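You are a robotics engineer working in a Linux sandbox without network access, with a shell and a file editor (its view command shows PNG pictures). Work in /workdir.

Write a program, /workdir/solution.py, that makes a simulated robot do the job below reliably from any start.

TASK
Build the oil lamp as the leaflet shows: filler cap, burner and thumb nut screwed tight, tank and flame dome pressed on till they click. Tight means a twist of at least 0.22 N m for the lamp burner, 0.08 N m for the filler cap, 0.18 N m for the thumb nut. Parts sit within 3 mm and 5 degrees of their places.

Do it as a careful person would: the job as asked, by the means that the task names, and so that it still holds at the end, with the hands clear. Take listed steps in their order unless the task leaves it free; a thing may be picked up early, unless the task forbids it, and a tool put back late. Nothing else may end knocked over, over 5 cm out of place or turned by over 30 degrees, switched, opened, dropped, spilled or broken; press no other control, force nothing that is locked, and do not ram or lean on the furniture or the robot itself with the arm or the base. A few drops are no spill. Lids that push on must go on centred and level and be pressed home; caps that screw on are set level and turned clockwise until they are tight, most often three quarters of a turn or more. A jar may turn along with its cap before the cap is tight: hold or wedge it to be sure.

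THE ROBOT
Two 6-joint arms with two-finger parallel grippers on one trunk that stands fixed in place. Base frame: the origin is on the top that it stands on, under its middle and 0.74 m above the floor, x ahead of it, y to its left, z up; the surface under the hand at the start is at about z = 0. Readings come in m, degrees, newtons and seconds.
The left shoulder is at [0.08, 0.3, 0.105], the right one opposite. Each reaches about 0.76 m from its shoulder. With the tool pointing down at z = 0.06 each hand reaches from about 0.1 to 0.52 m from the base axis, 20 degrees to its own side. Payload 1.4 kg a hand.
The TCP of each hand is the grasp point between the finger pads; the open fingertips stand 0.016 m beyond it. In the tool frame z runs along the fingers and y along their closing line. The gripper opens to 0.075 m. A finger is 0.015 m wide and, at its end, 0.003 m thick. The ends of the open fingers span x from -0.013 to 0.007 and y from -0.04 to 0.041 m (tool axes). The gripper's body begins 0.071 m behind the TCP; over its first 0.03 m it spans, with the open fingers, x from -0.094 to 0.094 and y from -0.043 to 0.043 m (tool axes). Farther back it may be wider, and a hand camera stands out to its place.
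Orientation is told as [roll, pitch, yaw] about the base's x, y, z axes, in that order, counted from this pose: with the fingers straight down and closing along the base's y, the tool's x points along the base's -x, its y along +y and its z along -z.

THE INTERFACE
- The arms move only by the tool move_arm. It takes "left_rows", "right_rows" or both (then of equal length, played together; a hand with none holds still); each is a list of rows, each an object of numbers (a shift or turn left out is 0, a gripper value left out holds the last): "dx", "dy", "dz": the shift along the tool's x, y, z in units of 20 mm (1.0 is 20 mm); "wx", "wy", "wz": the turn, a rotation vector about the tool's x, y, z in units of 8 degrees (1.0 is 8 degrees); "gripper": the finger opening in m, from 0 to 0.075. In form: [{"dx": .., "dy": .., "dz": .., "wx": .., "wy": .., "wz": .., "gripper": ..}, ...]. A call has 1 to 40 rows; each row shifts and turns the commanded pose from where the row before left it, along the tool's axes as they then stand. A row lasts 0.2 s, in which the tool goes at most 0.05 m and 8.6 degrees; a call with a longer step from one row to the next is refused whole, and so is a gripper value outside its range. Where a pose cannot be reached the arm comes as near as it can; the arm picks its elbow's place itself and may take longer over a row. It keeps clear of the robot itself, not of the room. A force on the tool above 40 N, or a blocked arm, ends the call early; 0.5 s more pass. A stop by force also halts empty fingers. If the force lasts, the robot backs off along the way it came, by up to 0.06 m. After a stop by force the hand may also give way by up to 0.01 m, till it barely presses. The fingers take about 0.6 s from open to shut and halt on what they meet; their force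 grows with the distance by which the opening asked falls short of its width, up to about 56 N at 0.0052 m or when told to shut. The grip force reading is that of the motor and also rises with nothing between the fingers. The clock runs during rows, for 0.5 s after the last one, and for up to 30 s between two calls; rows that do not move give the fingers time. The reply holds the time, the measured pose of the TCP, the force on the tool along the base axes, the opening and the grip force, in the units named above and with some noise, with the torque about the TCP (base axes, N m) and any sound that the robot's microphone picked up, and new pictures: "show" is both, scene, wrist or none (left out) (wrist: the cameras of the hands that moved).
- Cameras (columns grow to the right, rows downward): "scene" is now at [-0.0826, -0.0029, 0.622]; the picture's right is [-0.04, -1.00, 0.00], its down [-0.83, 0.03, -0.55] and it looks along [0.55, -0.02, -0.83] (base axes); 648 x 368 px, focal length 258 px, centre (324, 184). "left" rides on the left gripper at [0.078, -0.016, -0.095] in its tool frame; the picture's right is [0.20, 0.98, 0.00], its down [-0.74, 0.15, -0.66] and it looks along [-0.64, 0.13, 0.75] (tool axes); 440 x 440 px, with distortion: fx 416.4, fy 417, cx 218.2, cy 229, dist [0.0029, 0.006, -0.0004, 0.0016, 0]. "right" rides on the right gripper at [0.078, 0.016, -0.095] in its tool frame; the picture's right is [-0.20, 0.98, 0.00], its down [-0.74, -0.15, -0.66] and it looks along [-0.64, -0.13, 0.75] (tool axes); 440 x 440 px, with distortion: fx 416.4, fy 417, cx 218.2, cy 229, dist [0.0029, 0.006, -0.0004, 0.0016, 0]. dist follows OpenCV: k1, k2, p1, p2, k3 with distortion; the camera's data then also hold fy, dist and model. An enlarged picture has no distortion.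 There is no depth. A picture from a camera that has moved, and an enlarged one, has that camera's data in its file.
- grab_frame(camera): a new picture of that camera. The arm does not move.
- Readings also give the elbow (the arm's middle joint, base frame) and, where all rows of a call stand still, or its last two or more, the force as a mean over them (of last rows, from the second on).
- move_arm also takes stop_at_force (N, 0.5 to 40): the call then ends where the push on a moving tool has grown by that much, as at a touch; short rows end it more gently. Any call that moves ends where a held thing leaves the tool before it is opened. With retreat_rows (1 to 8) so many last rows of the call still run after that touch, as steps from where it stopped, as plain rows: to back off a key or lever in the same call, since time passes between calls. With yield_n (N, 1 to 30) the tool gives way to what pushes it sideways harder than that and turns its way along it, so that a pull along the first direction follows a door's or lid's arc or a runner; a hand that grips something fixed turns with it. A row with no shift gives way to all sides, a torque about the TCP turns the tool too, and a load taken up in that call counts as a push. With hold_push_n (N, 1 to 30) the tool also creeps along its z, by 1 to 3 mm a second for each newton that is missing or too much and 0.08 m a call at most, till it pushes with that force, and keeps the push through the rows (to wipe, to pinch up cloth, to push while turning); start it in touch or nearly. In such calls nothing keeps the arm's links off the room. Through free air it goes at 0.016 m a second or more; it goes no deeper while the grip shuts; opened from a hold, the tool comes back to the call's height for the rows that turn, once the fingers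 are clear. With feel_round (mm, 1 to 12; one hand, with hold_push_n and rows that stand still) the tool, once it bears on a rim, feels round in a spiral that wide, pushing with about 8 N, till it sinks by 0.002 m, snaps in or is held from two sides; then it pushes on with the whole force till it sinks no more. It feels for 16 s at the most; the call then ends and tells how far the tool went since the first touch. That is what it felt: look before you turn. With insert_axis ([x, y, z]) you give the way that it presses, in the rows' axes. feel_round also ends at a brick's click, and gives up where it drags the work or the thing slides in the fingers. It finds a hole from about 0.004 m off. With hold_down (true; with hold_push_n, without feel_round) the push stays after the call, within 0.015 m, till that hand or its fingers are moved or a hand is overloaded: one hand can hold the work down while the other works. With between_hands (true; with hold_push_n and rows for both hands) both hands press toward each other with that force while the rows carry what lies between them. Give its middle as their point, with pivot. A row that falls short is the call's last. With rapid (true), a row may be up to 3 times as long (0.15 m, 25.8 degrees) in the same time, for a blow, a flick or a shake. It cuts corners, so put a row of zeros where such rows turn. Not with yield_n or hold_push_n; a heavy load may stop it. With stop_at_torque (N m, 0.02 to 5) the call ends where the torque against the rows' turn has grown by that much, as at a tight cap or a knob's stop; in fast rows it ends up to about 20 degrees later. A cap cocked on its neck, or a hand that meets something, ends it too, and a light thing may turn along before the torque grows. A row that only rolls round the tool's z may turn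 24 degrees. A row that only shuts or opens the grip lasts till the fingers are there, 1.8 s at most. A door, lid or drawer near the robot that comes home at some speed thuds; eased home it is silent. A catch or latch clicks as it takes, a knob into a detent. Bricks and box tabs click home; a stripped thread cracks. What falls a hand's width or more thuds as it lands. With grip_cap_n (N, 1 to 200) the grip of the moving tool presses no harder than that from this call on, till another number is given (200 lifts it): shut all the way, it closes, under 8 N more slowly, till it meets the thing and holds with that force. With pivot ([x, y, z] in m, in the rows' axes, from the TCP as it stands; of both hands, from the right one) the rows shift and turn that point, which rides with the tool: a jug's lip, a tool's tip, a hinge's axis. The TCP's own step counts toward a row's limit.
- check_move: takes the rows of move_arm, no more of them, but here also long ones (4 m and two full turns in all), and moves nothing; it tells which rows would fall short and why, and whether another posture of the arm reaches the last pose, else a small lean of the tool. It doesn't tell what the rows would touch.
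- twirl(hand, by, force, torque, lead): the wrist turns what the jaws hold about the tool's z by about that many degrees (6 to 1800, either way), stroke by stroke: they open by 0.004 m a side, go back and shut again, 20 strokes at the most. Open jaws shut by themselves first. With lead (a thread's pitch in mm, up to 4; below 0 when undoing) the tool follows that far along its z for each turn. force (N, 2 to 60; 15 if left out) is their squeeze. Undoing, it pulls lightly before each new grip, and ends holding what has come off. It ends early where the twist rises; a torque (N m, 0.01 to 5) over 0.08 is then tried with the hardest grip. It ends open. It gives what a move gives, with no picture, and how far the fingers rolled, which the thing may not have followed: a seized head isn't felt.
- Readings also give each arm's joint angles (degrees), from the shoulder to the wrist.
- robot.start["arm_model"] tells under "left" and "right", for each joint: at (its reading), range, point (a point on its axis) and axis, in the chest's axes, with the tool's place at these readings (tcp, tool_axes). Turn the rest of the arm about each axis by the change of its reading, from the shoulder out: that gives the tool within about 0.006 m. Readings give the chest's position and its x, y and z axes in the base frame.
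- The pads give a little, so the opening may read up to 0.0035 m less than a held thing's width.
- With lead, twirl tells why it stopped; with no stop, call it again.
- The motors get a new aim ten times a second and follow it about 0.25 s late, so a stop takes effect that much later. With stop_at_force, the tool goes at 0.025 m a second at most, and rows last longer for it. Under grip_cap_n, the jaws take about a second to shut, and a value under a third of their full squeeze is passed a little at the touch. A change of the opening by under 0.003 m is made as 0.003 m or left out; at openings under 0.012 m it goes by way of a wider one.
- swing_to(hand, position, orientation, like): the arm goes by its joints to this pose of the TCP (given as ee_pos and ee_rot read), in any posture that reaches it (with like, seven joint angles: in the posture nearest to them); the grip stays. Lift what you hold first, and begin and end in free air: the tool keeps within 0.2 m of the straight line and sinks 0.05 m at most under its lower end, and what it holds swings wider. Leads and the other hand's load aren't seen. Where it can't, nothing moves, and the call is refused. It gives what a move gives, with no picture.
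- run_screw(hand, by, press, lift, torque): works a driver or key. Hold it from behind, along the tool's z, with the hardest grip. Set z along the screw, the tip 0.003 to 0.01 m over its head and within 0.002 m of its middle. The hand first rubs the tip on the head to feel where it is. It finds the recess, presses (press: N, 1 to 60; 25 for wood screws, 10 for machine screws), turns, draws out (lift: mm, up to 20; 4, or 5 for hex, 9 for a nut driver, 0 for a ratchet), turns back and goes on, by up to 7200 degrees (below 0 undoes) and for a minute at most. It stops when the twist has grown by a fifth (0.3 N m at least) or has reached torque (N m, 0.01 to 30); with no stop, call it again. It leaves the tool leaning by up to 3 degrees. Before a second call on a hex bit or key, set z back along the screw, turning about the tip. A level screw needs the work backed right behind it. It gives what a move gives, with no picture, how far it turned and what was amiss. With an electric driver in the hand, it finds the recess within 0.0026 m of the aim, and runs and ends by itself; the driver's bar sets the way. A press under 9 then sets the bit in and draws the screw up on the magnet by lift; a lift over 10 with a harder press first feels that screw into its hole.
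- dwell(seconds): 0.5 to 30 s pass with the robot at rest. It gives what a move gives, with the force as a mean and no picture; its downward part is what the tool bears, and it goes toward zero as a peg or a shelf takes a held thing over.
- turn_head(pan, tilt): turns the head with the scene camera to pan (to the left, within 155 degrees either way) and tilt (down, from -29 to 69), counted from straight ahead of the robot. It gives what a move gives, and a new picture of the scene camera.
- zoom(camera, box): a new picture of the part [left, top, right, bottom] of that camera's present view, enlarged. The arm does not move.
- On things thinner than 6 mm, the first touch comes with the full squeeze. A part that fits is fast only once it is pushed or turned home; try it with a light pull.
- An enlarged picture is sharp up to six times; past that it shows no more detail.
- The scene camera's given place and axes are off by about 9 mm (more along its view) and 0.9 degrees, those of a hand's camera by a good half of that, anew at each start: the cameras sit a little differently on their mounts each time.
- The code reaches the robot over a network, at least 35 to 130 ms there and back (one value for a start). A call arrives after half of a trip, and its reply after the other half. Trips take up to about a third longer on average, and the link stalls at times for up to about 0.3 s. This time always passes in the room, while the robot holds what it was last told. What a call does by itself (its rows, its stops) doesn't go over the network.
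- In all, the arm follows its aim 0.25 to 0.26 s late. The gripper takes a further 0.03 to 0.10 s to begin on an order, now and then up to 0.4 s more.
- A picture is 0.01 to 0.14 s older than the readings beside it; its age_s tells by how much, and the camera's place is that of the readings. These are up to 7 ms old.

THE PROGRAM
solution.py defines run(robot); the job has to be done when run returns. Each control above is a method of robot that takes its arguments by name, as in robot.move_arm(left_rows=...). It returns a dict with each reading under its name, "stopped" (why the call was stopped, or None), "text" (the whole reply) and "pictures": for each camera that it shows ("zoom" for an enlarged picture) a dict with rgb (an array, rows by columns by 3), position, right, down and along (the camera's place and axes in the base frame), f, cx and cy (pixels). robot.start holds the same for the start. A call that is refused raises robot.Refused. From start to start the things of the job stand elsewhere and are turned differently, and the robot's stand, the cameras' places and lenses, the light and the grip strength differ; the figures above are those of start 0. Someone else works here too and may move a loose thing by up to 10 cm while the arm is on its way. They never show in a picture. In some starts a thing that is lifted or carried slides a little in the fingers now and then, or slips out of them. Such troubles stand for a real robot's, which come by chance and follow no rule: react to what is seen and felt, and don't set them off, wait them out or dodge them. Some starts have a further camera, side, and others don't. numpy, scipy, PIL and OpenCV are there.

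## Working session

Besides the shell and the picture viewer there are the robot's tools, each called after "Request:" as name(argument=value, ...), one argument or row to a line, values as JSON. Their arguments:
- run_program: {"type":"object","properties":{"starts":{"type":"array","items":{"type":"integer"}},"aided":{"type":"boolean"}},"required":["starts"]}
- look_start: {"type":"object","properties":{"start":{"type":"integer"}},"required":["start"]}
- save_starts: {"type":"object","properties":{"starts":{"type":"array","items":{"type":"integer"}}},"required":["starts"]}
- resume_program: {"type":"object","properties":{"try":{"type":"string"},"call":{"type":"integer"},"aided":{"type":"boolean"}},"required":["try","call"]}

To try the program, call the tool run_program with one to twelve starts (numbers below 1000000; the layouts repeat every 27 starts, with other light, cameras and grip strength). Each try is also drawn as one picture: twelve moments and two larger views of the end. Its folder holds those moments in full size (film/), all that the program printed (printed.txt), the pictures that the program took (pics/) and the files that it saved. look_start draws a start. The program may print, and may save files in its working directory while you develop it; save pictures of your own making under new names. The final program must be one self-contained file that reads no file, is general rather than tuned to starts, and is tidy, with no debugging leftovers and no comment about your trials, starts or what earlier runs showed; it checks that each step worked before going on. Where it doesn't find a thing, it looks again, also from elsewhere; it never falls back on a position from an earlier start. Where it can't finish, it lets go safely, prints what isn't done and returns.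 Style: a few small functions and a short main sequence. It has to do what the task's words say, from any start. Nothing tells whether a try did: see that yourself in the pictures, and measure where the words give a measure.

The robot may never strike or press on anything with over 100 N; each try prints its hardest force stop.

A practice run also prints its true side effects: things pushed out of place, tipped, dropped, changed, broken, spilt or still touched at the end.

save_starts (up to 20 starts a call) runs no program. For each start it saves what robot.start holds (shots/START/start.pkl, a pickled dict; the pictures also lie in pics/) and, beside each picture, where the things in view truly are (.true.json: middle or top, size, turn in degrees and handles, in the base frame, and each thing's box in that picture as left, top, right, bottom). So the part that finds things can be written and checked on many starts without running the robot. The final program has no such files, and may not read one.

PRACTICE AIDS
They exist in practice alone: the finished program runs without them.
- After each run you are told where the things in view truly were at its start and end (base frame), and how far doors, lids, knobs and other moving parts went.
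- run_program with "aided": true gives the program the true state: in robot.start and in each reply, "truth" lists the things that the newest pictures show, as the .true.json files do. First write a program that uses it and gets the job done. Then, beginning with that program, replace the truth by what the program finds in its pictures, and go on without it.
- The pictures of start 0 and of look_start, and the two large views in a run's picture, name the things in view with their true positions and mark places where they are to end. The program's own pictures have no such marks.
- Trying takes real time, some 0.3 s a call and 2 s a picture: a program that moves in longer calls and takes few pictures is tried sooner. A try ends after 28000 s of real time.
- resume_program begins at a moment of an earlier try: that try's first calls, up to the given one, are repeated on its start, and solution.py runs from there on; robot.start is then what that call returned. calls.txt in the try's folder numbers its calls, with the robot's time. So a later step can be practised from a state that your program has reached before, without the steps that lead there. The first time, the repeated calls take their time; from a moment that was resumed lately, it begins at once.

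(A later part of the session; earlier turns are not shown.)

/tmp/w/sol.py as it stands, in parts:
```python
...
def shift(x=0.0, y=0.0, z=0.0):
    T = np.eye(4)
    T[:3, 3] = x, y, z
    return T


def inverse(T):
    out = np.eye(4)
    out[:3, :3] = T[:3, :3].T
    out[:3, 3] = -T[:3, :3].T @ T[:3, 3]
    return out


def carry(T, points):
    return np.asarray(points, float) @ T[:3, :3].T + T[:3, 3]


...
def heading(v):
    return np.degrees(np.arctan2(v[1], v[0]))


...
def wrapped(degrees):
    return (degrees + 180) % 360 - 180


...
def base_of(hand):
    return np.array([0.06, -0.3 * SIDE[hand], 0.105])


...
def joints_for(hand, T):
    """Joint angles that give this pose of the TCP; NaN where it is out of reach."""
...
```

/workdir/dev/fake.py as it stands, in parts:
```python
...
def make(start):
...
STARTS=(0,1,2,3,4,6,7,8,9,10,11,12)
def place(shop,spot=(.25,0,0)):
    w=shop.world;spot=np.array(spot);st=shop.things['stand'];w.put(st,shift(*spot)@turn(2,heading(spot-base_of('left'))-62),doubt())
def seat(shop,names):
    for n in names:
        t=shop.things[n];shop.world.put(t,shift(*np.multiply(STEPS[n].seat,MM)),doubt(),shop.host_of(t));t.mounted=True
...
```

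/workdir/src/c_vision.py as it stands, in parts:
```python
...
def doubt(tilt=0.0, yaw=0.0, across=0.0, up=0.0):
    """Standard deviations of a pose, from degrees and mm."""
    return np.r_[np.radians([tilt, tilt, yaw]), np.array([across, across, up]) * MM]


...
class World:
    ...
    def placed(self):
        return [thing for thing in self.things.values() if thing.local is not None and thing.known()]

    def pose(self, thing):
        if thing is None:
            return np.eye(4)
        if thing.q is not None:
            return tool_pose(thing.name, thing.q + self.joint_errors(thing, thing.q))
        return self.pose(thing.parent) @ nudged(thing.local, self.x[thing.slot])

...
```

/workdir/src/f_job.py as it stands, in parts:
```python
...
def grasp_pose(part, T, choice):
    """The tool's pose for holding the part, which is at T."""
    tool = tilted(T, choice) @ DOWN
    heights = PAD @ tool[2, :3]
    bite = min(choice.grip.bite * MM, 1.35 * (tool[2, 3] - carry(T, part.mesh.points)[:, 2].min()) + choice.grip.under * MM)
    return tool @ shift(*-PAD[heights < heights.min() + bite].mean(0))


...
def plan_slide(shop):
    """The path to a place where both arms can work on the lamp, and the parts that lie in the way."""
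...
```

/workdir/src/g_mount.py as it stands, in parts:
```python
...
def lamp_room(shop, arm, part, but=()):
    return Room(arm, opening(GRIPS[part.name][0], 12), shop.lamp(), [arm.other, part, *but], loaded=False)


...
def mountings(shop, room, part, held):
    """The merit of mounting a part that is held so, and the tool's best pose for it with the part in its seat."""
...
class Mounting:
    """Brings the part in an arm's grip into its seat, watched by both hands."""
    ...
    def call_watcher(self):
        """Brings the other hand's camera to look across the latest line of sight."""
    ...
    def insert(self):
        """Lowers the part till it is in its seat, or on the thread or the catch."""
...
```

```bash
cd /workdir; cat src/g_mount.py
```

```text
from f_job import *


# ---------------------------------------------------------------- mounting

CLICKING = ("tank", "dome")
PITCH = 1.5
GENTLE = 8
SLENDER = ("wick", "reflector")
SPINS = np.arange(0, 360, 5)


def off_seat(shop, part):
    """How far the part is beside and above its seat (mm), and how far it is turned out of it."""
    T = inverse(shop.seat_of(part)) @ shop.world.pose(part)
    at_mouth = carry(T, max(STEPS[part.name].entry * MM - T[2, 3], 0) * UP)
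    return length(at_mouth[:2]) / MM, T[2, 3] / MM, max(lean(T), abs(heading(T[:, 0])) * (part.name in ANGULAR))


def in_place(shop, part):
    beside, above, askew = off_seat(shop, part)
    return beside < 3.5 and abs(above) < 2.5 and askew < (4.5 if part.mesh.radius > 0.03 else 7)


def entered(shop, part):
    """Whether the part is already on its way into its seat."""
    if not (part.known() and shop.host_of(part) in shop.lamp()):
        return False
    beside, above, askew = off_seat(shop, part)
    return beside < 5 and askew < 10 and -8 < above < STEPS[part.name].entry - 3


def sight_seated(shop, part, arms, height=0.5):
    """Measures a part that should be so many mm above its seat; tells whether it showed."""
    step, host = STEPS[part.name], shop.host_of(part)
    shop.world.put(part, shift(*np.add(step.seat, height * UP) * MM), doubt(1.2, 1.2 * (part.name in ANGULAR), 0.5, 2), host)
    mouth = carry(shop.seat_of(part), step.entry * MM * UP)
    return part in [thing for arm in arms for thing in shop.look(arm, mouth, step.view * MM + 0.01, [*supports(shop, part), part])]


def supports(shop, part):
    """What tells the place of the part's seat, the plainest first."""
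    return [thing for thing in shop.lamp() if thing.name == "tank" and thing.mounted and thing is not shop.host_of(part)] + [shop.host_of(part)]


def lamp_room(shop, arm, part, but=()):
    return Room(arm, opening(GRIPS[part.name][0], 12), shop.lamp(), [arm.other, part, *but], loaded=False)


def drop_of(held):
    """How far the fingertips reach below a part that is held so (mm)."""
    tips = carry(inverse(held), corners(FINGER[-1][1:3], [0], FINGER[-1][:1]) * MM)
    return max(-tips[:, 2].min() / MM, 0)


def mountings(shop, room, part, held):
    """The merit of mounting a part that is held so, and the tool's best pose for it with the part in its seat."""
    step, seat = STEPS[part.name], shop.seat_of(part) @ shift(z=1.3 * drop_of(held) * MM)
    tools = [seat @ turn(2, spin) @ inverse(held) for spin in ([0] if part.name in ANGULAR else SPINS)]
    eases = np.array([room.ease(tool, tool @ shift(z=-0.035), shift(z=step.clear * MM) @ tool) for tool in tools])
    if step.twist:
        eases += sum(np.cumprod([np.roll(eases > 4, way * k) for k in range(1, 13)], axis=0).sum(0) for way in (1, -1)) / 3
    eases += 0.3 * (np.maximum(np.roll(eases, 2), 0) + np.maximum(np.roll(eases, -2), 0))
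    return eases.max(), tools[eases.argmax()]


def fit_to_mount(part, choice, held):
    """Whether a grasp is firm enough for mounting and, where the part must click, upright enough for pressing."""
    return choice.grip.frames is not RIM and (part.name not in CLICKING or held[2, 2] < -0.85)


def plan_mount(shop, part, but=()):
    """The best arm and grasp for taking the part and mounting it, if there is one."""
    rooms, merits, options = {arm: lamp_room(shop, arm, part, but) for arm in shop.arms}, {}, [(-np.inf, None, None)]
    for merit, arm, choice, held in takings(shop, part, but):
        if fit_to_mount(part, choice, held):
            key = arm, id(choice.frame if part.name in ANGULAR else choice.grip), choice.tilt, choice.askew
            if key not in merits:
                merits[key] = mountings(shop, rooms[arm], part, held)[0]
            options.append((merit + merits[key], arm, choice))
    return max(options, key=lambda option: option[0])[1:]


def make_room(shop, part):
    """Moves a loose thing that is in the way of taking or mounting the part, or else the part itself."""
    here, seat, free = shop.world.pose(part)[:3, 3], shop.seat_of(part)[:3, 3], bool(takings(shop, part))
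    avoid = np.vstack([point * (1, 1, 0) + 0.09 * corners((-1, 0, 1), (-1, 0, 1), [0]) for point in (here, seat)])
    crowd = loose_near(shop, seat if free else here, part)[:3]
    for but in [[thing] for thing in crowd] + [crowd] * (len(crowd) > 1):
        if (plan_mount(shop, part, but)[0] if free else takings(shop, part, but)) and takings(shop, but[0]):
            return set_aside(shop, but[0], avoid)
    set_aside(shop, part)


class Mounting:
    """Brings the part in an arm's grip into its seat, watched by both hands."""

    def __init__(self, shop, arm):
        self.shop, self.world, self.arm, self.part = shop, shop.world, arm, arm.load
        self.step, self.host, self.watchers = STEPS[arm.load.name], shop.host_of(arm.load), [arm]
        self.merit, self.planned = mountings(shop, lamp_room(shop, arm, self.part), self.part, self.held())

    def held(self):
        return self.world.seen_from(self.arm.hand, self.part)

    def goal(self, height):
        """The tool's pose that has the part so many mm above its seat."""
        seat = self.shop.seat_of(self.part)
        seat = seat if self.part.name in ANGULAR else spun_like(seat, self.planned @ self.held())
        return seat @ shift(z=height * MM) @ inverse(self.held())

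    def height(self):
        """How much farther the part can go down while it is held (mm)."""
        return off_seat(self.shop, self.part)[1] - drop_of(self.held())

    def mouth(self):
        return carry(self.shop.seat_of(self.part), self.step.entry * MM * UP)

    def measure(self):
        """Fits the part and its host from each watching hand; gives what each of them saw."""
        self.world.loosen(self.host, doubt(0.05, 0.1, 0.2, 0.1))
        things = [*supports(self.shop, self.part), self.part]
        views = [self.shop.look(arm, self.mouth(), self.step.view * MM, things) for arm in self.watchers]
        check_grip(self.arm)
        return views

    def watch(self):
        """Measures, and tells how many hands saw both the part and its host."""
        views = self.measure()
        if not any(thing.in_lamp() for seen in views for thing in seen):
            raise Trouble("the lamp is not where it was")
        if not any(self.part in seen for seen in views):
            raise Trouble(f"the {self.part.name} has shifted in the grip")
        return sum(self.part in seen and self.host in seen for seen in views)

    def call_watcher(self):
        """Brings the other hand's camera to look across the latest line of sight."""
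        arm, room = self.arm, Room(self.arm.other)
        lower = arm_balls(arm.name, joints_for(arm.name, self.goal(0)), hand_balls(arm.name, OPEN))
        room.others = np.vstack([room.others, lower])
        latest = unit((self.mouth() - self.world.pose(self.watchers[-1].camera)[:3, 3]) * (1, 1, 0))
        hidden = [thing for thing in self.shop.things.values() if thing.mounted or thing is self.part]
        views = self.shop.viewpoints(room, self.mouth(), (0.2, 0.25, 0.3), hidden,
                                     lambda way: 8 * len(self.watchers) * abs(np.cross(latest, way)[2]) + 4 * way[2])
        if self.shop.turn_to(views, alone=False):
            self.watchers = [arm, arm.other]

    def line_up(self, height, play):
        self.arm.glide(self.goal(height), stop_at_force=12)
        for _ in range(3):
            self.watch()
            beside, _, askew = off_seat(self.shop, self.part)
            if beside < play and askew < 2:
                return
            self.arm.settle(self.goal(height), 0.8 * play * MM, self.held()[:3, 3], upward=0.3)

    def approach(self):
        """Brings the part over its seat and makes sure that it is seen there from two sides."""
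        arm = self.arm
        self.shop.park(arm.other)
        arm.travel(joints_for(arm.name, self.goal(self.step.clear + 10)))
        sight_load(self.shop, arm)
        self.call_watcher()
        self.watch()
        self.line_up(self.step.clear, 1.5)
        if self.watch() < 2 or self.part.name in SLENDER:
            self.call_watcher()
            self.watch()

    def push(self, depth, force):
        """Goes so many mm straight down, or till the push has grown by the force."""
        self.arm.follow(self.arm.line(shift(z=-depth * MM) @ self.arm.pose(), 0.004), stop_at_force=force)
        self.arm.relax()

    def sink(self):
        """Pushes the part down, feeling round for the way if need be; tells whether it is caught."""
        firm = min(14, 0.7 * self.arm.choice.grip.force)
        for force in (GENTLE, firm, None, firm):
            beside, _, askew = off_seat(self.shop, self.part)
            if self.height() < self.step.catch or beside > 4 or askew > 6:
                break
            if force:
                self.push(self.height() + 2, force)
            else:
                self.arm.feel_down(3, 10)
            self.world.loosen(self.shop.things["stand"], doubt(0, 0.3, 0.5, 0))
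            if force != GENTLE or self.height() > self.step.catch:
                self.measure()
        return self.height() < self.step.catch and off_seat(self.shop, self.part)[0] < 5

    def insert(self):
        """Lowers the part till it is in its seat, or on the thread or the catch."""
        for attempt in range(5):
            if attempt % 2 == 0 and attempt or not entered(self.shop, self.part):
                self.line_up(self.step.entry + 3, self.step.play)
            if self.sink():
                return
            self.call_watcher()
        raise Trouble(f"the {self.part.name} does not go in")

    def press(self):
        """Pushes ever harder till a click is heard."""
        for depth in (10, 15, 22):
            if not self.shop.clicked:
                self.push(depth, 36)
        if not self.shop.clicked:
            raise Trouble(f"the {self.part.name} does not click")

    def finish(self):
        """Lets go and checks the part's place."""
        let_go(self.shop, self.arm, self.host)
        if not (sight_seated(self.shop, self.part, self.watchers) and in_place(self.shop, self.part)):
            raise Trouble(f"the {self.part.name} does not show in its place")
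        self.part.mounted = True


class Screwing:
    """Turns a part down its thread, stroke by stroke, about the axis of its seat."""

    def __init__(self, shop, arm):
        self.shop, self.world, self.arm, self.part = shop, shop.world, arm, arm.load
        self.grasp, self.level = shop.world.seen_from(self.part, arm.hand), off_seat(shop, self.part)[1]
        arm.load = None
        shop.world.hand_over(self.part, shop.host_of(self.part), doubt())
        shop.park(arm.other)
        self.room = lamp_room(shop, arm, self.part)

    def tool(self, spin, sunk=0.0):
        return self.shop.seat_of(self.part) @ shift(z=(self.level - sunk) * MM) @ turn(2, spin) @ self.grasp

    def spin(self):
        return heading((inverse(self.shop.seat_of(self.part)) @ self.arm.pose() @ inverse(self.grasp))[:, 0])

    def free(self, way):
        """How far the tool can turn on that way."""
        spin = self.spin()
        return max(itertools.takewhile(lambda a: self.room.ease(self.tool(spin + way * a), scale=1.6) > 3, range(5, 161, 5)), default=0)

    def stroke(self, step, torque):
        """Turns clockwise till the twist rises; gives whether it did, and how far the tool got."""
        spin = self.spin()
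        path = [self.tool(spin - a, 0.5 + a * PITCH / 360) for a in np.arange(step, max(self.free(-1), 10) + 0.1, step)]
        reply = self.arm.follow([joints_for(self.arm.name, T) for T in path], stop_at_torque=torque)
        turned = wrapped(spin - self.spin())
        self.level -= turned * PITCH / 360
        self.arm.relax()
        return "torque" in (reply["stopped"] or ""), turned

    def regrip(self):
        """Opens, turns back, measures the part's height and grips it again."""
        arm, part = self.arm, self.part
        arm.grip(opening(arm.choice.grip, 12))
        self.grasp = grasp_pose(part, np.eye(4), arm.choice)
        spin, back = self.spin(), self.free(1)
        arm.move([joints_for(arm.name, self.tool(spin + a)) for a in np.linspace(0, back, back // 7 + 2)])
        self.world.loosen(self.shop.things["stand"], doubt(0, 0.7, 1, 0))
        if not sight_seated(self.shop, part, [arm], self.level) or not entered(self.shop, part):
            raise Trouble(f"the {part.name} is off its thread")
        self.level = off_seat(self.shop, part)[1]
        arm.settle(self.tool(spin + back), MM)
        arm.grip(0, arm.choice.grip.force)
        check_grip(arm)

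    def tighten(self):
        """The part is tight when the twist stops two strokes running, with the part down."""
        twist, stops, left = STEPS[self.part.name].twist, 0, 3200
        while left > 0:
            if self.free(-1) < 30 or (stops and self.level >= 2):
                self.regrip()
            stopped, turned = self.stroke(2.0 if stops else 4.0 if self.level < 2 else 6.0, twist + 0.11)
            stops, left = (stops + 1 if turned < 12 else 1) if stopped else 0, left - max(turned, 60)
            if stops >= 2 and self.level < 2:
                self.arm.load = self.part
                return
        raise Trouble(f"the {self.part.name} does not get tight")


def mount(shop, part):
    """One go at a part: it is mounted, or at least put where that is easier."""
    arm = next((arm for arm in shop.arms if arm.load is part), None)
    if arm is None:
        arm, choice = plan_mount(shop, part)
        if arm is None:
            return make_room(shop, part)
        take(shop, part, arm, choice)
        if not entered(shop, part):
            lift(shop, arm)
    job = Mounting(shop, arm)
    if not entered(shop, part):
        if job.merit < 0 or not fit_to_mount(part, arm.choice, job.held()):
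            return unload(shop, arm)
        job.approach()
        shop.clicked = False
    job.insert()
    if part.name in CLICKING:
        job.press()
    if job.step.twist:
        job.watchers = [arm]
        Screwing(shop, arm).tighten()
    job.finish()


# ---------------------------------------------------------------- the whole job

def stand_placed(shop, part):
    """Whether the stand is where both arms can work on the lamp; that matters most for the reflector."""
    if not shop.things["stand"].known():
        return False
    T, slack = shop.world.pose(shop.things["stand"]), 1 if part.name in ("tank", "reflector") else 1.5
    turned = wrapped(heading(T[:, 0]) - heading(T[:3, 3] - base_of("left")) + 62)
    return bool(np.all(np.abs([T[0, 3] - 0.25, T[1, 3] + 0.02, turned]) < np.multiply((0.08, 0.12, 15), slack)))


def place_stand(shop):
    path, blockers, swept = plan_slide(shop)
    for part in blockers:
        return set_aside(shop, part, swept)
    while len(path) > 1:
        path = slide_on(shop, path)


def back_off(shop, arm):
    """Frees a hand after a trouble: with its load straight up, or else open and backward."""
    part = arm.load
    arm.relax()
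    inside = part and part.name != "stand" and entered(shop, part)
    if part and part.name != "stand" and grips(arm) and not inside:
        away = shift(z=0.06) @ arm.pose()
    else:
        if part:
            shop.world.hand_over(part, shop.host_of(part) if inside else None, doubt(5, 5, 3, 3))
        arm.load, away = None, arm.pose() @ shift(z=-0.04)
        arm.grip(min(arm.gap + 0.015, OPEN))
    reachable = list(itertools.takewhile(lambda q: joint_room(arm.readings(q)) > 0, arm.line(away)))
    if reachable and arm.pose()[2, 3] < 0.3:
        arm.follow(reachable, stop_at_force=15)


def recover(shop):
    """Clears the view and finds out afresh where everything is."""
    for arm in shop.arms:
        back_off(shop, arm)
    shop.survey()


def sight(shop, thing):
    """Makes sure of a loose thing's place, looking from elsewhere if need be."""
    if thing.known():
        shop.inspect(thing)
    for arm in shop.arms:
        if not thing.known():
            shop.scan(arm)
    if not thing.known():
        raise Trouble(f"the {thing.name} is not to be seen")


def recheck(shop, part):
    """Looks from the side at a part that was left on the lamp: it is done, on its way, or else loose again."""
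    step = STEPS[part.name]
    height, arm = np.clip(off_seat(shop, part)[1], 0.5, step.catch), shop.face(part)
    if not (arm and sight_seated(shop, part, [arm], height) and entered(shop, part)):
        shop.world.hand_over(part, None, doubt(3, 3, 2, 2))
    elif in_place(shop, part) and not step.twist and (shop.clicked or part.name not in CLICKING):
        part.mounted = True


def advance(shop, part):
    """Takes the next step toward having the part mounted."""
    for arm in shop.arms:
        if arm.load:
            sight_load(shop, arm)
            return mount(shop, part) if arm.load is part and stand_placed(shop, part) else unload(shop, arm)
    if part in shop.lamp():
        recheck(shop, part)
        if part.in_lamp():
            return part.mounted or mount(shop, part)
    if not stand_placed(shop, part):
        sight(shop, shop.things["stand"])
        return stand_placed(shop, part) or place_stand(shop)
    sight(shop, part)
    return stand_placed(shop, part) and mount(shop, part)


def build(shop, part):
    """Keeps at a part till it is mounted; tells whether it is."""
    shop.troubles, shop.grasps, shop.clicked, troubled = 0, [], False, False
    for _ in range(12):
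        try:
            if troubled:
                recover(shop)
            advance(shop, part)
            troubled = False
        except (Trouble, shop.robot.Refused) as trouble:
            print(f"{part.name}: {trouble}")
            shop.troubles, troubled = shop.troubles + 1, True
        if part.mounted:
            return True
    return False


def leave(shop):
    """Lays down whatever is held and takes the hands clear."""
    for arm in shop.arms:
        for step in (back_off, unload, lambda shop, arm: shop.park(arm)):
            try:
                if arm.load or step is not unload:
                    step(shop, arm)
            except (Trouble, shop.robot.Refused) as trouble:
                print(trouble)


def run(robot):
    shop = Shop(robot)
    shop.get_ready()
    for name in STEPS:
        if not build(shop, shop.things[name]):
            break
    leave(shop)
    undone = [name for name in STEPS if not shop.things[name].mounted]
    print("not done: " + ", ".join(undone) if undone else "the lamp is built")
```

```bash
cd /workdir; cat dev/driver.py dev/har.py dev/drv.py dev/fake.py dev/sum.sh dev/tr.sh dev/build.py; cat /tmp/w/t39.py
```

```text
import sys; sys.path.insert(0,'/workdir/dev')
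from drv import *
def run(robot):
    go(robot)
"""dev harness: tracing, checkpoints"""
import sys,time,pickle,os,glob,re
sys.path[:0]=['/workdir/src','/workdir/dev']
import importlib
import f_job,e_shop,d_arm,c_vision
from f_job import *
try:
    import g_mount
    from g_mount import *
except ImportError: pass
from PIL import Image
np.set_printoptions(precision=1,suppress=True,linewidth=200)
TN={'leaflet':'leaflet','stand':'lamp stand','tank':'oil tank','rack':'lamp wick','reflector':'tin reflector','cap':'filler cap','washer':'cork washer','burner':'lamp burner','wick':'lamp wick','collar':'chimney collar','dome':'flame dome','nut':'thumb nut','chimney':'glass chimney'}
class S: n=0;f=None;shop=None;truth={};t0=time.time();pics=0;last=None;sim=0;save=True;raw=False
def T(*a):
    if S.f is None: S.f=open('trace.txt','a',buffering=1)
    print(*a,file=S.f)
def extra(r):
    return re.sub(r'stops so far[^|]*|; the commanded pose (is )?now[^|]*| \((left|right) hand\)|the force on the tool changed by as much as was asked','',' | '.join(l for l in r['text'].split('\n') if l.strip() and not l.startswith(('left_','right_','chest','head pan','truth','time:')) and 'joints allow' not in l and 'pics/' not in l))[:400]
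class Proxy:
    def __init__(s,robot): s.r=robot;s.start=robot.start;s.Refused=robot.Refused
    def __getattr__(s,name):
        if name.startswith('__') or name=='r': raise AttributeError(name)
        def f(**kw):
            r=getattr(s.r,name)(**kw);S.n+=1;S.last=r
            for t in r.get('truth',[]) or []: S.truth[t['name']]=t
            if name in('zoom','check_move'): return r
            h='left' if 'left_rows' in kw or kw.get('hand')=='left' else 'right';rows=kw.get(h+'_rows',[]);S.sim=r.get('time',0)
            o={k:(np.round(v,3).tolist() if not isinstance(v,(bool,str)) else v) for k,v in kw.items() if not k.endswith('rows')}
            T('#%d t%.0f %s %s n%d'%(S.n,S.sim,name.replace('move_arm',''),h[0].upper(),len(rows)),o or '','p',np.array(r[h+'_ee_pos'])*1e3,'F',np.array(r.get(h+'_mean force',r[h+'_wrist_force'])),'M',np.round(r[h+'_torque'],2).tolist(),'g%.1f/%.0f'%(r[h+'_finger_gap']*1e3,r[h+'_grasp_force']),extra(r))
            return r
        return f
def draw(w,pic,things,rgb,k=1):
    im=np.asarray(rgb).astype(np.uint8).copy()
    for t,ok in things:
        if not t.known(): continue
        P,n=w.edge_points(pic,t,160);uv=pic.pixels(carry(w.seen_from(pic.camera,t),P))
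        for u in np.round(uv).astype(int): im[u[1]-1:u[1]+1,u[0]-1:u[0]+1]=(0,255,255) if ok else (255,0,0)
    return im
_zoom=Shop.zoom
def zoom(s,*a):
    d=_zoom(s,*a);S.data=d;return d
Shop.zoom=zoom
_fit=Shop.fit;FITS=[]
def fit(s,pic,th,*a):
    S.pic=pic;b=s.world.seen_from(pic.camera,th);q=_fit(s,pic,th,*a);a=s.world.seen_from(pic.camera,th)
    if q: FITS.append((th,'%s %.2f/%.1f'%(th.name.split()[-1],q,1e3*length(carry(a,th.mesh.centre)-carry(b,th.mesh.centre)))))
    return q
Shop.fit=fit
_look=Shop.look
def look(s,arm,point,radius,things=()):
    FITS.clear()
    if S.raw: pre=pickle.dumps(s.world)
    seen=_look(s,arm,point,radius,things);pic=S.pic;miss=[t for t in things if t not in seen]
    T('  #%d look %s:'%(S.n,arm.name[0].upper()),', '.join(f for _,f in FITS),'MISS '+' '.join(t.name for t in miss) if miss else '')
    if S.save: Image.fromarray(draw(s.world,pic,[(t,1) for t in seen]+[(t,0) for t in miss],S.data['rgb'])).save('v%03d.jpg'%S.n,quality=88)
    if S.raw or (miss and things and things[-1] in miss): pickle.dump((pre if S.raw else pickle.dumps(s.world),arm.camera.name,S.data,[t.name for t in things]),open('raw%03d.pkl'%S.n,'wb'))
    return seen
Shop.look=look
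_survey=Shop.survey;_over=Shop.overview
def overview(s,*a,**k):
    S.ov=_over(s,*a,**k);return S.ov
Shop.overview=overview
def survey(s,*a,**k):
    try: return _survey(s,*a,**k)
    finally:
        S.pic=None
        if getattr(S,'ov',None) is not None:
            Image.fromarray(draw(s.world,S.ov,[(t,1) for t in s.things.values()],S.ov.rgb)).save('v%03d_survey.jpg'%S.n,quality=85);S.ov=None
        T('  survey',report(s))
Shop.survey=survey
_find=Shop.find
def find(s,pic,th,*a,**k):
    t=time.time();r=_find(s,pic,th,*a,**k);FINDS.append(th.name)
    S.pic=None
    if not r or S.n>23 or time.time()-t>6: T('  find',th.name,r,'%.1fs'%(time.time()-t))
    return r
Shop.find=find
def report(s,only=None):
    o=[]
    for n,t in s.things.items():
        if only and n not in only or t.mounted: continue
        if not t.known(): o.append(n+' ?');continue
        P=s.world.pose(t);c=carry(P,t.mesh.centre);tr=S.truth.get(TN[n])
        o.append('%s %s'%(n,np.round((c-(tr['centre'] if tr and n not in('rack','leaflet') else 0))*1e3).astype(int).tolist())+(' L%d'%lean(P) if lean(P)>3 else ''))
    return '; '.join(o).replace(', ',',')
def traced(mod,name,show=lambda *a,**k:''):
    f=getattr(mod,name)
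    def g(*a,**k):
        T('>',name,*[x.name for x in a if hasattr(x,'name')],*[ch(x) for x in a if isinstance(x,Choice)],'(real %.0fs)'%(time.time()-S.t0));return f(*a,**k)
    for m in (f_job,sys.modules.get('g_mount'),sys.modules[__name__]):
        if m and hasattr(m,name): setattr(m,name,g)
for n in('take','lay_down','let_go','slide_on','set_aside'): traced(f_job,n)
for n in('mount','recover','recheck'): traced(g_mount,n)
traced(f_job,'unload');traced(g_mount,'make_room')
g_mount.print=lambda *a:(T('!!',*a))
_bear=Shop.take_bearings
def take_bearings(s,pic):
    x=s.world.x;data=S.data;ok=_bear(s,pic);w=s.world;sv=w.x,w.P;FITS.clear()
    seen=[(t,s.fit(pic,t)) for t in s.things.values() if t.known() and t.name!='leaflet'];w.x,w.P=sv
    T('  #%d bearings'%S.n,pic.camera.name,ok,', '.join(f for _,f in FITS))
    pic.camera.name=='scene' or Image.fromarray(draw(w,pic,seen,data['rgb'])).save('v%03d.jpg'%S.n,quality=88)
    if S.raw: pickle.dump((pickle.dumps(w),pic.camera.name,data,[]),open('raw%03d.pkl'%S.n,'wb'))
    return ok
Shop.take_bearings=take_bearings
_follow=Arm.follow
def follow(s,path,*a,**k):
    q0=s.hand.q;r=_follow(s,path,*a,**k)
    if S.joints: T('     dq',np.round(s.readings(path[-1])-q0,2).tolist(),'err',np.round(s.hand.q-s.readings(path[-1]),2).tolist(),s.way.astype(int).tolist())
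    return r
Arm.follow=follow;S.joints=False
def rel(job):
    X=inverse(job.shop.seat_of(job.part))@job.world.pose(job.part);w=job.world
    tr=S.truth.get(TN[job.part.name]);th=S.truth.get(TN[job.host.name])
    e=''
    if tr and th and job.host.name!='stand':
        d=carry(w.pose(job.part),job.part.mesh.centre)-carry(w.pose(job.host),job.host.mesh.centre)-np.subtract(tr['centre'],th['centre']);e='err %s ttilt %s'%(d*1e3,tr.get('tilt'))
    return 'rel %s lean %.1f yaw %.0f %s'%(X[:3,3]*1e3,lean(X),heading(X[:,0]),e)
def traced_m(name):
    f=getattr(Mounting,name)
    def g(s,*a,**k):
        r=f(s,*a,**k);T('  <',name,*[round(x,1) for x in a if np.isscalar(x)],rel(s));return r
    setattr(Mounting,name,g)
for n in('measure','push','finish'): traced_m(n)
def traced_s(name):
    f=getattr(Screwing,name)
    def g(s,*a,**k):
        r=f(s,*a,**k);tr=S.truth.get(TN[s.part.name]);T('  <',name,a,r and (r[0],round(r[1])),'level %.2f'%s.level,'off %.1f %.1f %.1f'%off_seat(s.shop,s.part),'true z %.1f yaw %.0f'%(tr['centre'][2]*1e3,tr['yaw']) if tr else '');return r
    setattr(Screwing,name,g)
for n in('stroke','regrip'): traced_s(n)
def checkpoint(shop,tag,**kw):
    r=shop.robot;shop.robot=None
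    pickle.dump((shop,S.n,S.truth,kw),open('cp_%s.pkl'%tag,'wb'));shop.robot=r;T('== checkpoint',tag,'call',S.n)
def restore(robot,run,tag):
    shop,S.n,S.truth,kw=pickle.load(open('/workdir/runs/%s/cp_%s.pkl'%(run,tag),'rb'));shop.robot=Proxy(robot)
    for n,t in shop.things.items():
        new={x.name:x for x in make_things()}[n];t.mesh,t.blocks=new.mesh,new.blocks
    return shop
def calib(shop):
    for a in shop.arms:
        x=shop.world.x;sd=np.sqrt(np.diag(shop.world.P))
        T('  calib',a.name,np.degrees(x[a.hand.slot][:6]).round(2).tolist(),'sd',np.degrees(sd[a.hand.slot][:6]).round(2).tolist(),'cam',np.degrees(x[a.camera.slot][:3]).round(2).tolist(),(x[a.camera.slot][3:]*1e3).round(1).tolist())
def ch(c): return 'w%.0f f%d t%d a%d'%(c.grip.width,[i for i,f in enumerate(c.grip.frames) if f is c.frame or np.allclose(f,c.frame)][0],c.tilt,c.askew)
_rec=g_mount.recover
def recover(shop):
    r=shop.robot;shop.robot=None;pickle.dump((shop,dict(S.truth)),open('trouble%03d.pkl'%S.n,'wb'));shop.robot=r
    return _rec(shop)
g_mount.recover=recover
_review=Shop.review
def review(s,pic,*a,**k):
    data=S.data;w=pickle.dumps(s.world) if pic.camera.name!='scene' else None;n=len(FINDS);gone=_review(s,pic,*a,**k)
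    if len(FINDS)>n and w:
        T('  #%d review'%S.n,'gone',[t.name for t in gone],report(s,FINDS[n:]))
        Image.fromarray(draw(s.world,pic,[(t,1) for t in s.in_view()],data['rgb'])).save('v%03d_review.jpg'%S.n,quality=88)
        pickle.dump((w,pic.camera.name,data,dict(S.truth)),open('review%03d.pkl'%S.n,'wb'))
    return gone
Shop.review=review;FINDS=[]
_adm=f_job.admitted
def admitted(shop,arm,grip,tool):
    r=_adm(shop,arm,grip,tool);T('  ask',arm.name[0],r);return r
f_job.admitted=admitted
from har import *
def final(shop):
    o=[]
    for n in STEPS:
        t=shop.things[n]
        if t.known() and t.mounted: o.append('%s %.1f/%.1f/%.1f'%(n,*off_seat(shop,t)))
    T('== final',' '.join(o))
_build=g_mount.build
def build(shop,part):
    if part.name=='tank': calib(shop);T(report(shop))
    r=_build(shop,part);T('== built',part.name,r,'t%.0f real %.0f cpu %.0f'%(S.sim,time.time()-S.t0,time.process_time()));S.shop=shop
    return r
g_mount.build=build
def go(robot):
    try: g_mount.run(Proxy(robot));final(S.shop)
    except Exception:
        import traceback;T('!! CRASH\n'+'\n'.join(l[:160] for l in traceback.format_exc().split('\n') if '^^' not in l and 'har.py' not in l and "T('>'" not in l)[-900:])
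def twist_probe(n):
    f=Screwing.tighten
    def g(sc):
        f(sc);arm=sc.arm;s0=sc.spin();A=arm.aim;ax=shift(*(arm.aim@inverse(sc.grasp))[:3,3]);o=[]
        for k in range(1,n):
            r=arm.play([ax@turn(2,-1.5*k)@inverse(ax)@A]*4);o.append('%.1f:%.1f/%.2f'%(1.5*k,wrapped(s0-sc.spin()),r[arm.name+'_torque'][2])+extra(r))
        T('== TW',sc.part.name,*o);arm.relax()
    Screwing.tighten=g
"""kinematic stand-in robot with the true world given: checks the planning code only"""
from har import *
def make(start):
    import json
    p=pickle.load(open('/workdir/shots/%d/start.pkl'%start,'rb'))
    L=pickle.load(open('/workdir/runs/013_start%d/log.pkl'%start,'rb'));tr={t['name']:t for e in L[:2] for t in e['truth']}
    class R:
        start=p
        check_move=lambda **k:{'text':''}
    shop=Shop(R);w=shop.world
    for n,th in shop.things.items():
        t=tr[TN[n]]
        X=shift(*t['centre'])@turn(2,t['yaw'])@turn(0,-t['tilt'])@turn(2,-46.6*(t['tilt']==90))@shift(*-th.mesh.centre) if n=='reflector' else shift(*t['centre'][:2],0 if n=='rack' else t['centre'][2]-t['size'][2]/2)@turn(2,t['yaw'])
        if n=='washer' and t['tilt']>5: X=shift(*t['centre'][:2],.018)
        w.put(th,X,doubt())
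    for a in shop.arms: a.hand.q=PARKED.copy();a.grip=lambda *a:None
    shop.park=lambda *a:None
    shop.top.edges=np.array([(-.4,-.5),(1,.3)]);w.put(shop.top,np.eye(4),doubt(),shop.things['rack'])
    return shop
STARTS=(0,1,2,3,4,6,7,8,9,10,11,12)
def place(shop,spot=(.25,0,0)):
    w=shop.world;spot=np.array(spot);st=shop.things['stand'];w.put(st,shift(*spot)@turn(2,heading(spot-base_of('left'))-62),doubt())
def seat(shop,names):
    for n in names:
        t=shop.things[n];shop.world.put(t,shift(*np.multiply(STEPS[n].seat,MM)),doubt(),shop.host_of(t));t.mounted=True
if __name__=='__main__':
  for s in STARTS:
    shop=make(s);place(shop);seat(shop,list(STEPS)[:7]);th=shop.things['reflector'];t=time.time();W=takings(shop,th);t1=time.time()-t
    o=[s,'roll %.0f'%np.degrees(np.arcsin(shop.world.pose(th)[2,0])),'sleeve',sum(w[2].grip.width>5 for w in W),'rim',sum(w[2].grip.width<5 for w in W),W and '%.1f %s %s'%(W[0][0],W[0][1].name,ch(W[0][2])),'%.1fs'%t1]
    t=time.time();a,c=plan_mount(shop,th);o+=['| direct',a and a.name+' '+ch(c),'%.1fs'%(time.time()-t)]
    t=time.time()
    try: X,a,c=find_laying(shop,th,W[:40]);o+=['| lay',X[:2,3]*1e3,a.name,ch(c)]
    except Trouble as e: o+=[e]
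    print(*o,'%.1fs'%(time.time()-t))
#!/bin/bash
# summary of a batch
for d in /workdir/runs/$1_start*; do echo "--- ${d##*/}: $(grep '^== built' $d/trace.txt | awk '{printf "%s%s %s ", $3, ($4=="True"?"":"(NO)"), $5}')"; grep '^!!\|^== final\|^back\|Error' $d/trace.txt | uniq -c | cut -c5-200; done
#!/bin/bash
# usage: tr.sh run fromPattern [maxlines] : the trace without plain moves and good looks
awk -v pat="$2" '$0~pat{p=1} p' /workdir/runs/$1/trace.txt | grep -v "^     dq" | awk '!/^#/ || /stop_at|stopped|heard|hold_push|reach/' | awk '!/ look /||/MISS/' | sed "s/{'grip_cap_n': /{c/; s/'stop_at_/'/; s/fingers [0-9.\/]*, //; s/  */ /g; s/ sd \[.*//; s/ p \[[^]]*\]//" | cut -c1-${4:-170} | head -${3:-80}
import glob,re,sys
parts=[re.sub(r'^from [a-g]_\w+ import \*\n\s*\n','',open(f).read()) for f in sorted(glob.glob('/workdir/src/[a-g]_*.py'))]
open(sys.argv[1] if len(sys.argv)>1 else '/workdir/solution.py','w').write('\n\n'.join(p.strip('\n')+'\n' for p in parts))
import sys; sys.path.insert(0,'/workdir/dev')
from har import *
for f in('027_start12/trouble728','027_start6/trouble990'):
    shop,tr=pickle.load(open('/workdir/runs/%s.pkl'%f,'rb'));arm=[a for a in shop.arms if a.load][0];job=Mounting(shop,arm);o=arm.other
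    room=Room(o);room.others=np.vstack([room.others,arm_balls(arm.name,joints_for(arm.name,job.goal(0)),hand_balls(arm.name,OPEN))]);pt=job.mouth()
    eye,ray=o.camera.local[:3,3],unit(o.camera.local[:3,2]+(.12,0,.1));rng=np.random.default_rng(0);ok=[];ik=0;why=collections.Counter()
    for k in range(30000):
        R=Rotation.random(random_state=rng).as_matrix();way=R@ray
        if way[2]>.1: continue
        d=rng.uniform(.13,.42);T_=np.eye(4);T_[:3,:3]=R;T_[:3,3]=pt-d*way-R@eye;q=joints_for(o.name,T_)
        if joint_room(q)<5: continue
        ik+=1;c=room.clearance(q)
        if c>.012: ok.append((heading(-way),np.degrees(np.arcsin(-way[2])),d*1e3,c*1e3,*q))
        else:
            B=arm_balls(o.name,q,room.balls);g=room.obstacles.gaps(B[:,:3])-B[:,3];ot=(cdist(B[:,:3],room.others[:,:3])-B[:,3:]-room.others[:,3]).min()-.018
            why['other' if abs(ot-c)<1e-9 else getattr(room.obstacles.owners[g.min(1).argmin()],'name','table') if abs(g.min()-c)<1e-9 else 'self']+=1
    print(f,pt*1e3,'ik',ik,'ok',len(ok),dict(why));ok=np.array(ok);print(ok[np.argsort(ok[:,0])][::max(1,len(ok)//12)].round().astype(int))
```

```bash
mkdir -p /tmp/w; cd /tmp/w; cat > t40.py <<'E'
import sys; sys.path.insert(0,'/workdir/dev')
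from fake import *
part_name=sys.argv[1]
shop=make(1);w=shop.world
for n,t in shop.things.items():
    if n in STEPS: t.local=None
shop.things['rack'].local=shift(1.5,1.5);shop.things['leaflet'].local=shift(2,2);shop.top.blocks=[]
names=list(STEPS);part=shop.things[part_name]
place(shop);seat(shop,names[:names.index(part_name)])
for x in (.19,.22,.25,.28,.31):
    row=[]
    for y in (.09,.05,0,-.05,-.1):
        place(shop,(x,y,0));cell=''
        for arm in shop.arms:
            room=lamp_room(shop,arm,part);best=(-np.inf,)
            g=GRIPS[part_name][0]
            for fr in (g.frames if part_name in ANGULAR else g.frames[:1]):
              for tilt in ([g.tilt] if part_name not in('reflector',) else (45,60,75,90)):
                c=Choice(g,fr,tilt,0);tool=grasp_pose(part,np.eye(4),c);held=inverse(tool)
                m,T_=mountings(shop,room,part,held)
                if m>best[0]: best=(m,c,held,T_)
            if best[0]<0: cell+=' %s:  -    '%arm.name[0];continue
            m,c,held,T_=best
            arm.load=part;arm.choice=c;w.put(part,held,doubt(),arm.hand);arm.hand.q=joints_for(arm.name,shift(z=(STEPS[part_name].clear+10)*MM)@T_)
            job=Mounting(shop,arm);got=[]
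            shop.turn_to=lambda v,alone=True:got.append(v)
            job.call_watcher();cell+=' %s:%2.0f/%3d '%(arm.name[0],m,len(got[0]))
            arm.load=None;part.local=None;part.parent=None;arm.hand.q=PARKED.copy()
        row.append(cell)
    print(x,'|'.join(row),flush=True)
E
export OMP_NUM_THREADS=1; (time python3 t40.py reflector > o1.txt 2>&1) & (time python3 t40.py chimney > o2.txt 2>&1); wait; cat o1.txt o2.txt
```

```text
0.19  l:20/103  r:  -    | l:20/ 89  r:  -    | l:20/ 47  r:  -    | l:20/  7  r:  -    | l:20/  0  r:  -    
0.22  l:20/100  r:  -    | l:20/ 91  r:  -    | l:20/ 67  r:  -    | l:20/ 21  r:  -    | l:20/  0  r:  -    
0.25  l:20/105  r:  -    | l:20/ 96  r:  -    | l:20/ 73  r:  -    | l:20/ 35  r:  -    | l:20/  8  r:  -    
0.28  l:20/ 99  r:  -    | l:20/ 93  r:  -    | l:20/ 77  r:  -    | l:20/ 56  r:  -    | l:20/ 23  r:  -    
0.31  l:20/ 97  r:  -    | l:20/100  r:  -    | l:20/ 83  r:  -    | l:20/ 64  r:  -    | l:20/ 40  r:15/  3 
0.19  l:22/100  r:24/  0 | l:24/101  r:24/  6 | l:24/ 85  r:24/ 51 | l:24/ 75  r:24/ 84 | l:24/ 20  r:24/122 
0.22  l:23/112  r:24/  1 | l:24/112  r:24/ 10 | l:24/ 99  r:24/ 68 | l:24/ 78  r:24/102 | l:24/ 26  r:24/123 
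0.25  l:24/118  r:24/  7 | l:24/113  r:24/ 28 | l:24/105  r:24/ 73 | l:24/ 87  r:24/101 | l:24/ 41  r:24/126 
0.28  l:24/122  r:24/ 17 | l:24/123  r:24/ 48 | l:24/110  r:24/ 85 | l:24/ 86  r:24/103 | l:24/ 66  r:24/128 
0.31  l:24/132  r:24/ 41 | l:24/137  r:24/ 72 | l:24/129  r:24/ 94 | l:24/109  r:24/124 | l:24/ 79  r:24/131 
real	0m14.779s
user	0m14.276s
sys	0m0.076s

real	0m38.637s
user	0m37.629s
sys	0m0.077s
```

```bash
cd /tmp/w; export OMP_NUM_THREADS=1; (for p in tank cap washer burner; do echo $p; python3 t40.py $p; done > o1.txt 2>&1) & (for p in wick collar dome nut; do echo $p; python3 t40.py $p; done > o2.txt 2>&1); wait; cat o1.txt o2.txt
```

```text
tank
0.19  l:24/ 21  r:18/  1 | l:24/ 14  r:21/ 12 | l:24/  5  r:23/ 12 | l:23/  6  r:24/  6 | l:21/  3  r:24/ 28 
0.22  l:24/ 23  r:  -    | l:24/ 16  r:20/ 11 | l:24/  7  r:23/ 12 | l:23/  4  r:24/ 18 | l:21/  3  r:24/ 32 
0.25  l:24/ 25  r:  -    | l:24/ 21  r:20/  9 | l:24/ 13  r:22/ 15 | l:22/  7  r:24/ 22 | l:20/  4  r:24/ 43 
0.28  l:24/ 30  r:  -    | l:24/ 29  r:19/ 12 | l:23/ 16  r:22/ 19 | l:22/  7  r:23/ 37 | l:19/  5  r:24/ 48 
0.31  l:24/ 40  r:  -    | l:24/ 36  r:18/ 18 | l:23/ 27  r:21/ 35 | l:21/ 10  r:23/ 50 | l:  -     r:24/ 58 
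cap
0.19  l:37/ 16  r:36/  2 | l:37/ 12  r:36/  6 | l:37/  9  r:37/ 12 | l:36/  2  r:37/  9 | l:35/  0  r:37/ 34 
0.22  l:37/ 24  r:37/  2 | l:37/ 16  r:37/  8 | l:37/  7  r:37/ 10 | l:37/  3  r:37/ 27 | l:34/  0  r:37/ 43 
0.25  l:37/ 31  r:36/ 10 | l:37/ 18  r:37/ 15 | l:37/  8  r:37/ 24 | l:36/  8  r:37/ 38 | l:33/  0  r:37/ 47 
0.28  l:37/ 45  r:36/ 12 | l:37/ 22  r:37/ 23 | l:37/ 18  r:37/ 27 | l:35/ 10  r:37/ 48 | l:29/  3  r:37/ 63 
0.31  l:37/ 54  r:35/ 29 | l:37/ 43  r:37/ 38 | l:36/ 39  r:37/ 47 | l:34/ 18  r:37/ 62 | l:  -     r:37/ 70 
washer
0.19  l:22/ 11  r:10/  0 | l:22/ 10  r:13/  0 | l:22/  5  r:20/  4 | l:21/  4  r:21/  4 | l:20/  0  r:22/  6 
0.22  l:22/ 19  r: 6/  0 | l:22/ 18  r: 7/  0 | l:22/  5  r:20/  3 | l:21/  6  r:21/  6 | l:19/  1  r:22/ 11 
0.25  l:22/ 24  r:  -    | l:22/ 24  r: 4/  2 | l:22/ 11  r:19/  5 | l:21/  5  r:21/  8 | l:19/  3  r:22/ 17 
0.28  l:22/ 32  r:  -    | l:22/ 29  r:  -    | l:21/ 14  r:19/  8 | l:20/ 10  r:21/ 18 | l:18/  5  r:22/ 29 
0.31  l:22/ 39  r:  -    | l:22/ 38  r:  -    | l:21/ 26  r:18/ 10 | l:19/  9  r:20/ 25 | l:14/  9  r:21/ 36 
burner
0.19  l:32/ 39  r:33/  0 | l:33/ 33  r:35/  1 | l:33/ 16  r:36/  7 | l:32/ 10  r:36/ 11 | l:30/  2  r:36/ 23 
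0.22  l:33/ 54  r:31/  0 | l:33/ 40  r:35/  2 | l:33/ 22  r:36/  8 | l:32/ 13  r:36/ 18 | l:29/  6  r:36/ 33 
0.25  l:33/ 58  r:28/  3 | l:33/ 52  r:34/  7 | l:33/ 36  r:36/ 12 | l:32/ 17  r:36/ 21 | l:28/  8  r:36/ 43 
0.28  l:33/ 65  r:22/  9 | l:33/ 62  r:33/ 11 | l:33/ 43  r:35/ 24 | l:31/ 31  r:36/ 40 | l:26/ 15  r:36/ 56 
0.31  l:33/ 73  r:  -    | l:33/ 68  r:29/ 26 | l:32/ 56  r:34/ 30 | l:29/ 34  r:36/ 50 | l:23/ 22  r:36/ 65 
wick
0.19  l:19/ 79  r:14/  0 | l:21/ 84  r:20/  0 | l:21/ 59  r:21/ 17 | l:22/ 28  r:22/ 46 | l:21/  4  r:21/ 80 
0.22  l:20/ 93  r:  -    | l:21/ 91  r:20/  5 | l:22/ 63  r:21/ 24 | l:21/ 31  r:22/ 64 | l:20/  9  r:21/ 85 
0.25  l:21/ 97  r:  -    | l:21/ 89  r:19/  9 | l:22/ 67  r:21/ 29 | l:21/ 36  r:22/ 66 | l:20/ 11  r:21/ 90 
0.28  l:21/103  r:  -    | l:22/ 97  r:19/ 18 | l:22/ 76  r:21/ 43 | l:21/ 55  r:21/ 74 | l:19/ 25  r:22/ 93 
0.31  l:21/ 84  r:  -    | l:22/ 98  r:11/ 36 | l:21/ 89  r:20/ 67 | l:20/ 68  r:21/ 91 | l:11/ 39  r:22/ 83 
collar
0.19  l:23/ 56  r:20/  0 | l:24/ 48  r:23/  0 | l:24/ 34  r:24/  9 | l:24/ 16  r:24/ 28 | l:22/  3  r:24/ 39 
0.22  l:23/ 69  r:20/  0 | l:24/ 58  r:22/  4 | l:24/ 47  r:24/ 16 | l:23/ 20  r:24/ 44 | l:22/ 10  r:24/ 49 
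0.25  l:24/ 84  r:19/  1 | l:24/ 69  r:22/  8 | l:24/ 57  r:24/ 24 | l:23/ 34  r:24/ 51 | l:21/ 11  r:24/ 64 
0.28  l:24/ 94  r:18/  7 | l:24/ 84  r:21/ 15 | l:24/ 66  r:23/ 40 | l:23/ 55  r:24/ 56 | l:21/ 24  r:24/ 73 
0.31  l:24/ 91  r:  -    | l:24/ 84  r:20/ 30 | l:23/ 85  r:23/ 58 | l:22/ 67  r:24/ 76 | l:19/ 35  r:24/ 88 
dome
0.19  l:21/ 60  r:19/  0 | l:22/ 50  r:21/  0 | l:22/ 33  r:23/  8 | l:22/ 17  r:23/ 27 | l:20/  1  r:23/ 43 
0.22  l:22/ 71  r:18/  0 | l:22/ 63  r:21/  3 | l:22/ 49  r:23/ 14 | l:22/ 23  r:23/ 39 | l:20/  7  r:23/ 49 
0.25  l:22/ 88  r:  -    | l:22/ 75  r:20/  7 | l:22/ 59  r:22/ 24 | l:21/ 35  r:23/ 49 | l:19/ 11  r:24/ 60 
0.28  l:22/ 97  r:  -    | l:22/ 88  r:20/ 13 | l:22/ 69  r:22/ 38 | l:21/ 55  r:23/ 55 | l:19/ 21  r:23/ 73 
0.31  l:22/ 90  r:  -    | l:22/ 84  r:19/ 31 | l:22/ 85  r:21/ 59 | l:20/ 65  r:23/ 79 | l:16/ 44  r:23/ 90 
nut
0.19  l:30/ 84  r:28/ 10 | l:31/ 70  r:30/ 37 | l:30/ 38  r:31/ 68 | l:27/  7  r:30/ 85 | l:  -     r:28/ 99 
0.22  l:31/ 92  r:25/ 24 | l:31/ 81  r:29/ 54 | l:30/ 64  r:31/ 76 | l:26/ 24  r:31/ 94 | l:  -     r:29/108 
0.25  l:31/ 83  r:  -    | l:31/107  r:27/ 72 | l:29/ 86  r:30/ 97 | l:23/ 45  r:31/ 81 | l:  -     r:30/ 87 
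0.28  l:31/ 89  r:  -    | l:30/ 88  r:24/ 94 | l:28/ 81  r:29/ 81 | l:  -     r:31/ 91 | l:  -     r:31/ 88 
0.31  l:30/ 93  r:  -    | l:29/ 94  r:  -    | l:25/ 87  r:27/ 92 | l:  -     r:29/ 97 | l:  -     r:31/ 94 
```

```bash
cd /tmp/w; cat > t41.py <<'E'
import sys; sys.path.insert(0,'/workdir/dev')
from fake import *
import matplotlib
E
cat > t41.py <<'E'
import sys; sys.path.insert(0,'/workdir/dev')
from fake import *
ims=[]
for s in STARTS:
    shop=make(s);w=shop.world;st=shop.things['stand'];S0=w.pose(st)
    im=np.full((420,560,3),255,np.uint8)
    px=lambda p:np.int32(np.c_[280-p[:,1]*380,380-p[:,0]*480])
    px=lambda p:np.int32(np.c_[280-p[:,1]*420,390-p[:,0]*420])
    for t in w.placed():
        if t.mesh and 'fingers' not in t.name:
            P=px(carry(w.pose(t),t.mesh.points));cv2.polylines(im,[cv2.convexHull(P)],True,(0,0,0));cv2.putText(im,t.name[:4],P.mean(0).astype(int).tolist(),0,.35,(0,0,200))
    path,bl,sw=plan_slide(shop);G=path[-1]
    cv2.polylines(im,[cv2.convexHull(px(carry(G,PLATE)))],True,(255,0,0))
    cv2.putText(im,str(s),(5,20),0,.7,(0,0,0));ims.append(im)
    print(s,'from',S0[:2,3]*1e3,'%.0f'%wrapped(heading(S0[:,0])-heading(S0[:3,3]-base_of('left'))+62),'to',G[:2,3]*1e3,[b.name for b in bl],'rack',w.pose(shop.things['rack'])[:2,3]*1e3,'%.0f'%heading(w.pose(shop.things['rack'])[:,0]))
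Image.fromarray(np.vstack([np.hstack(ims[i:i+3]) for i in range(0,12,3)])).save('lay.png')
E
OMP_NUM_THREADS=1 python3 t41.py
```

```text
0 from [389.  -5.] 94 to [290. -60.] ['chimney'] rack [405. 295.] -90
1 from [329. 144.] 79 to [210.  20.] [] rack [405. 395.] -90
2 from [365. -37.] 58 to [210. -60.] ['dome', 'tank'] rack [219. 141.] -45
3 from [357. 254.] -175 to [230.  20.] ['burner', 'collar'] rack [405. 495.] -90
4 from [396.  47.] 173 to [250.  20.] [] rack [405. 295.] -90
6 from [182. 107.] 34 to [210.  60.] [] rack [405. 395.] -90
7 from [366.  74.] -92 to [230.  20.] ['chimney'] rack [355. 345.] -90
8 from [178.  35.] -110 to [250.   0.] [] rack [405. 295.] -90
9 from [366. -75.] 99 to [250.   0.] ['dome'] rack [405. 195.] -90
10 from [370.  80.] 62 to [250.   0.] ['chimney'] rack [636. 276.] -135
11 from [303. -75.] 31 to [290. -20.] [] rack [405. 195.] -90
12 from [ 391. -162.] -144 to [190. -80.] ['burner'] rack [405.  95.] -90
```

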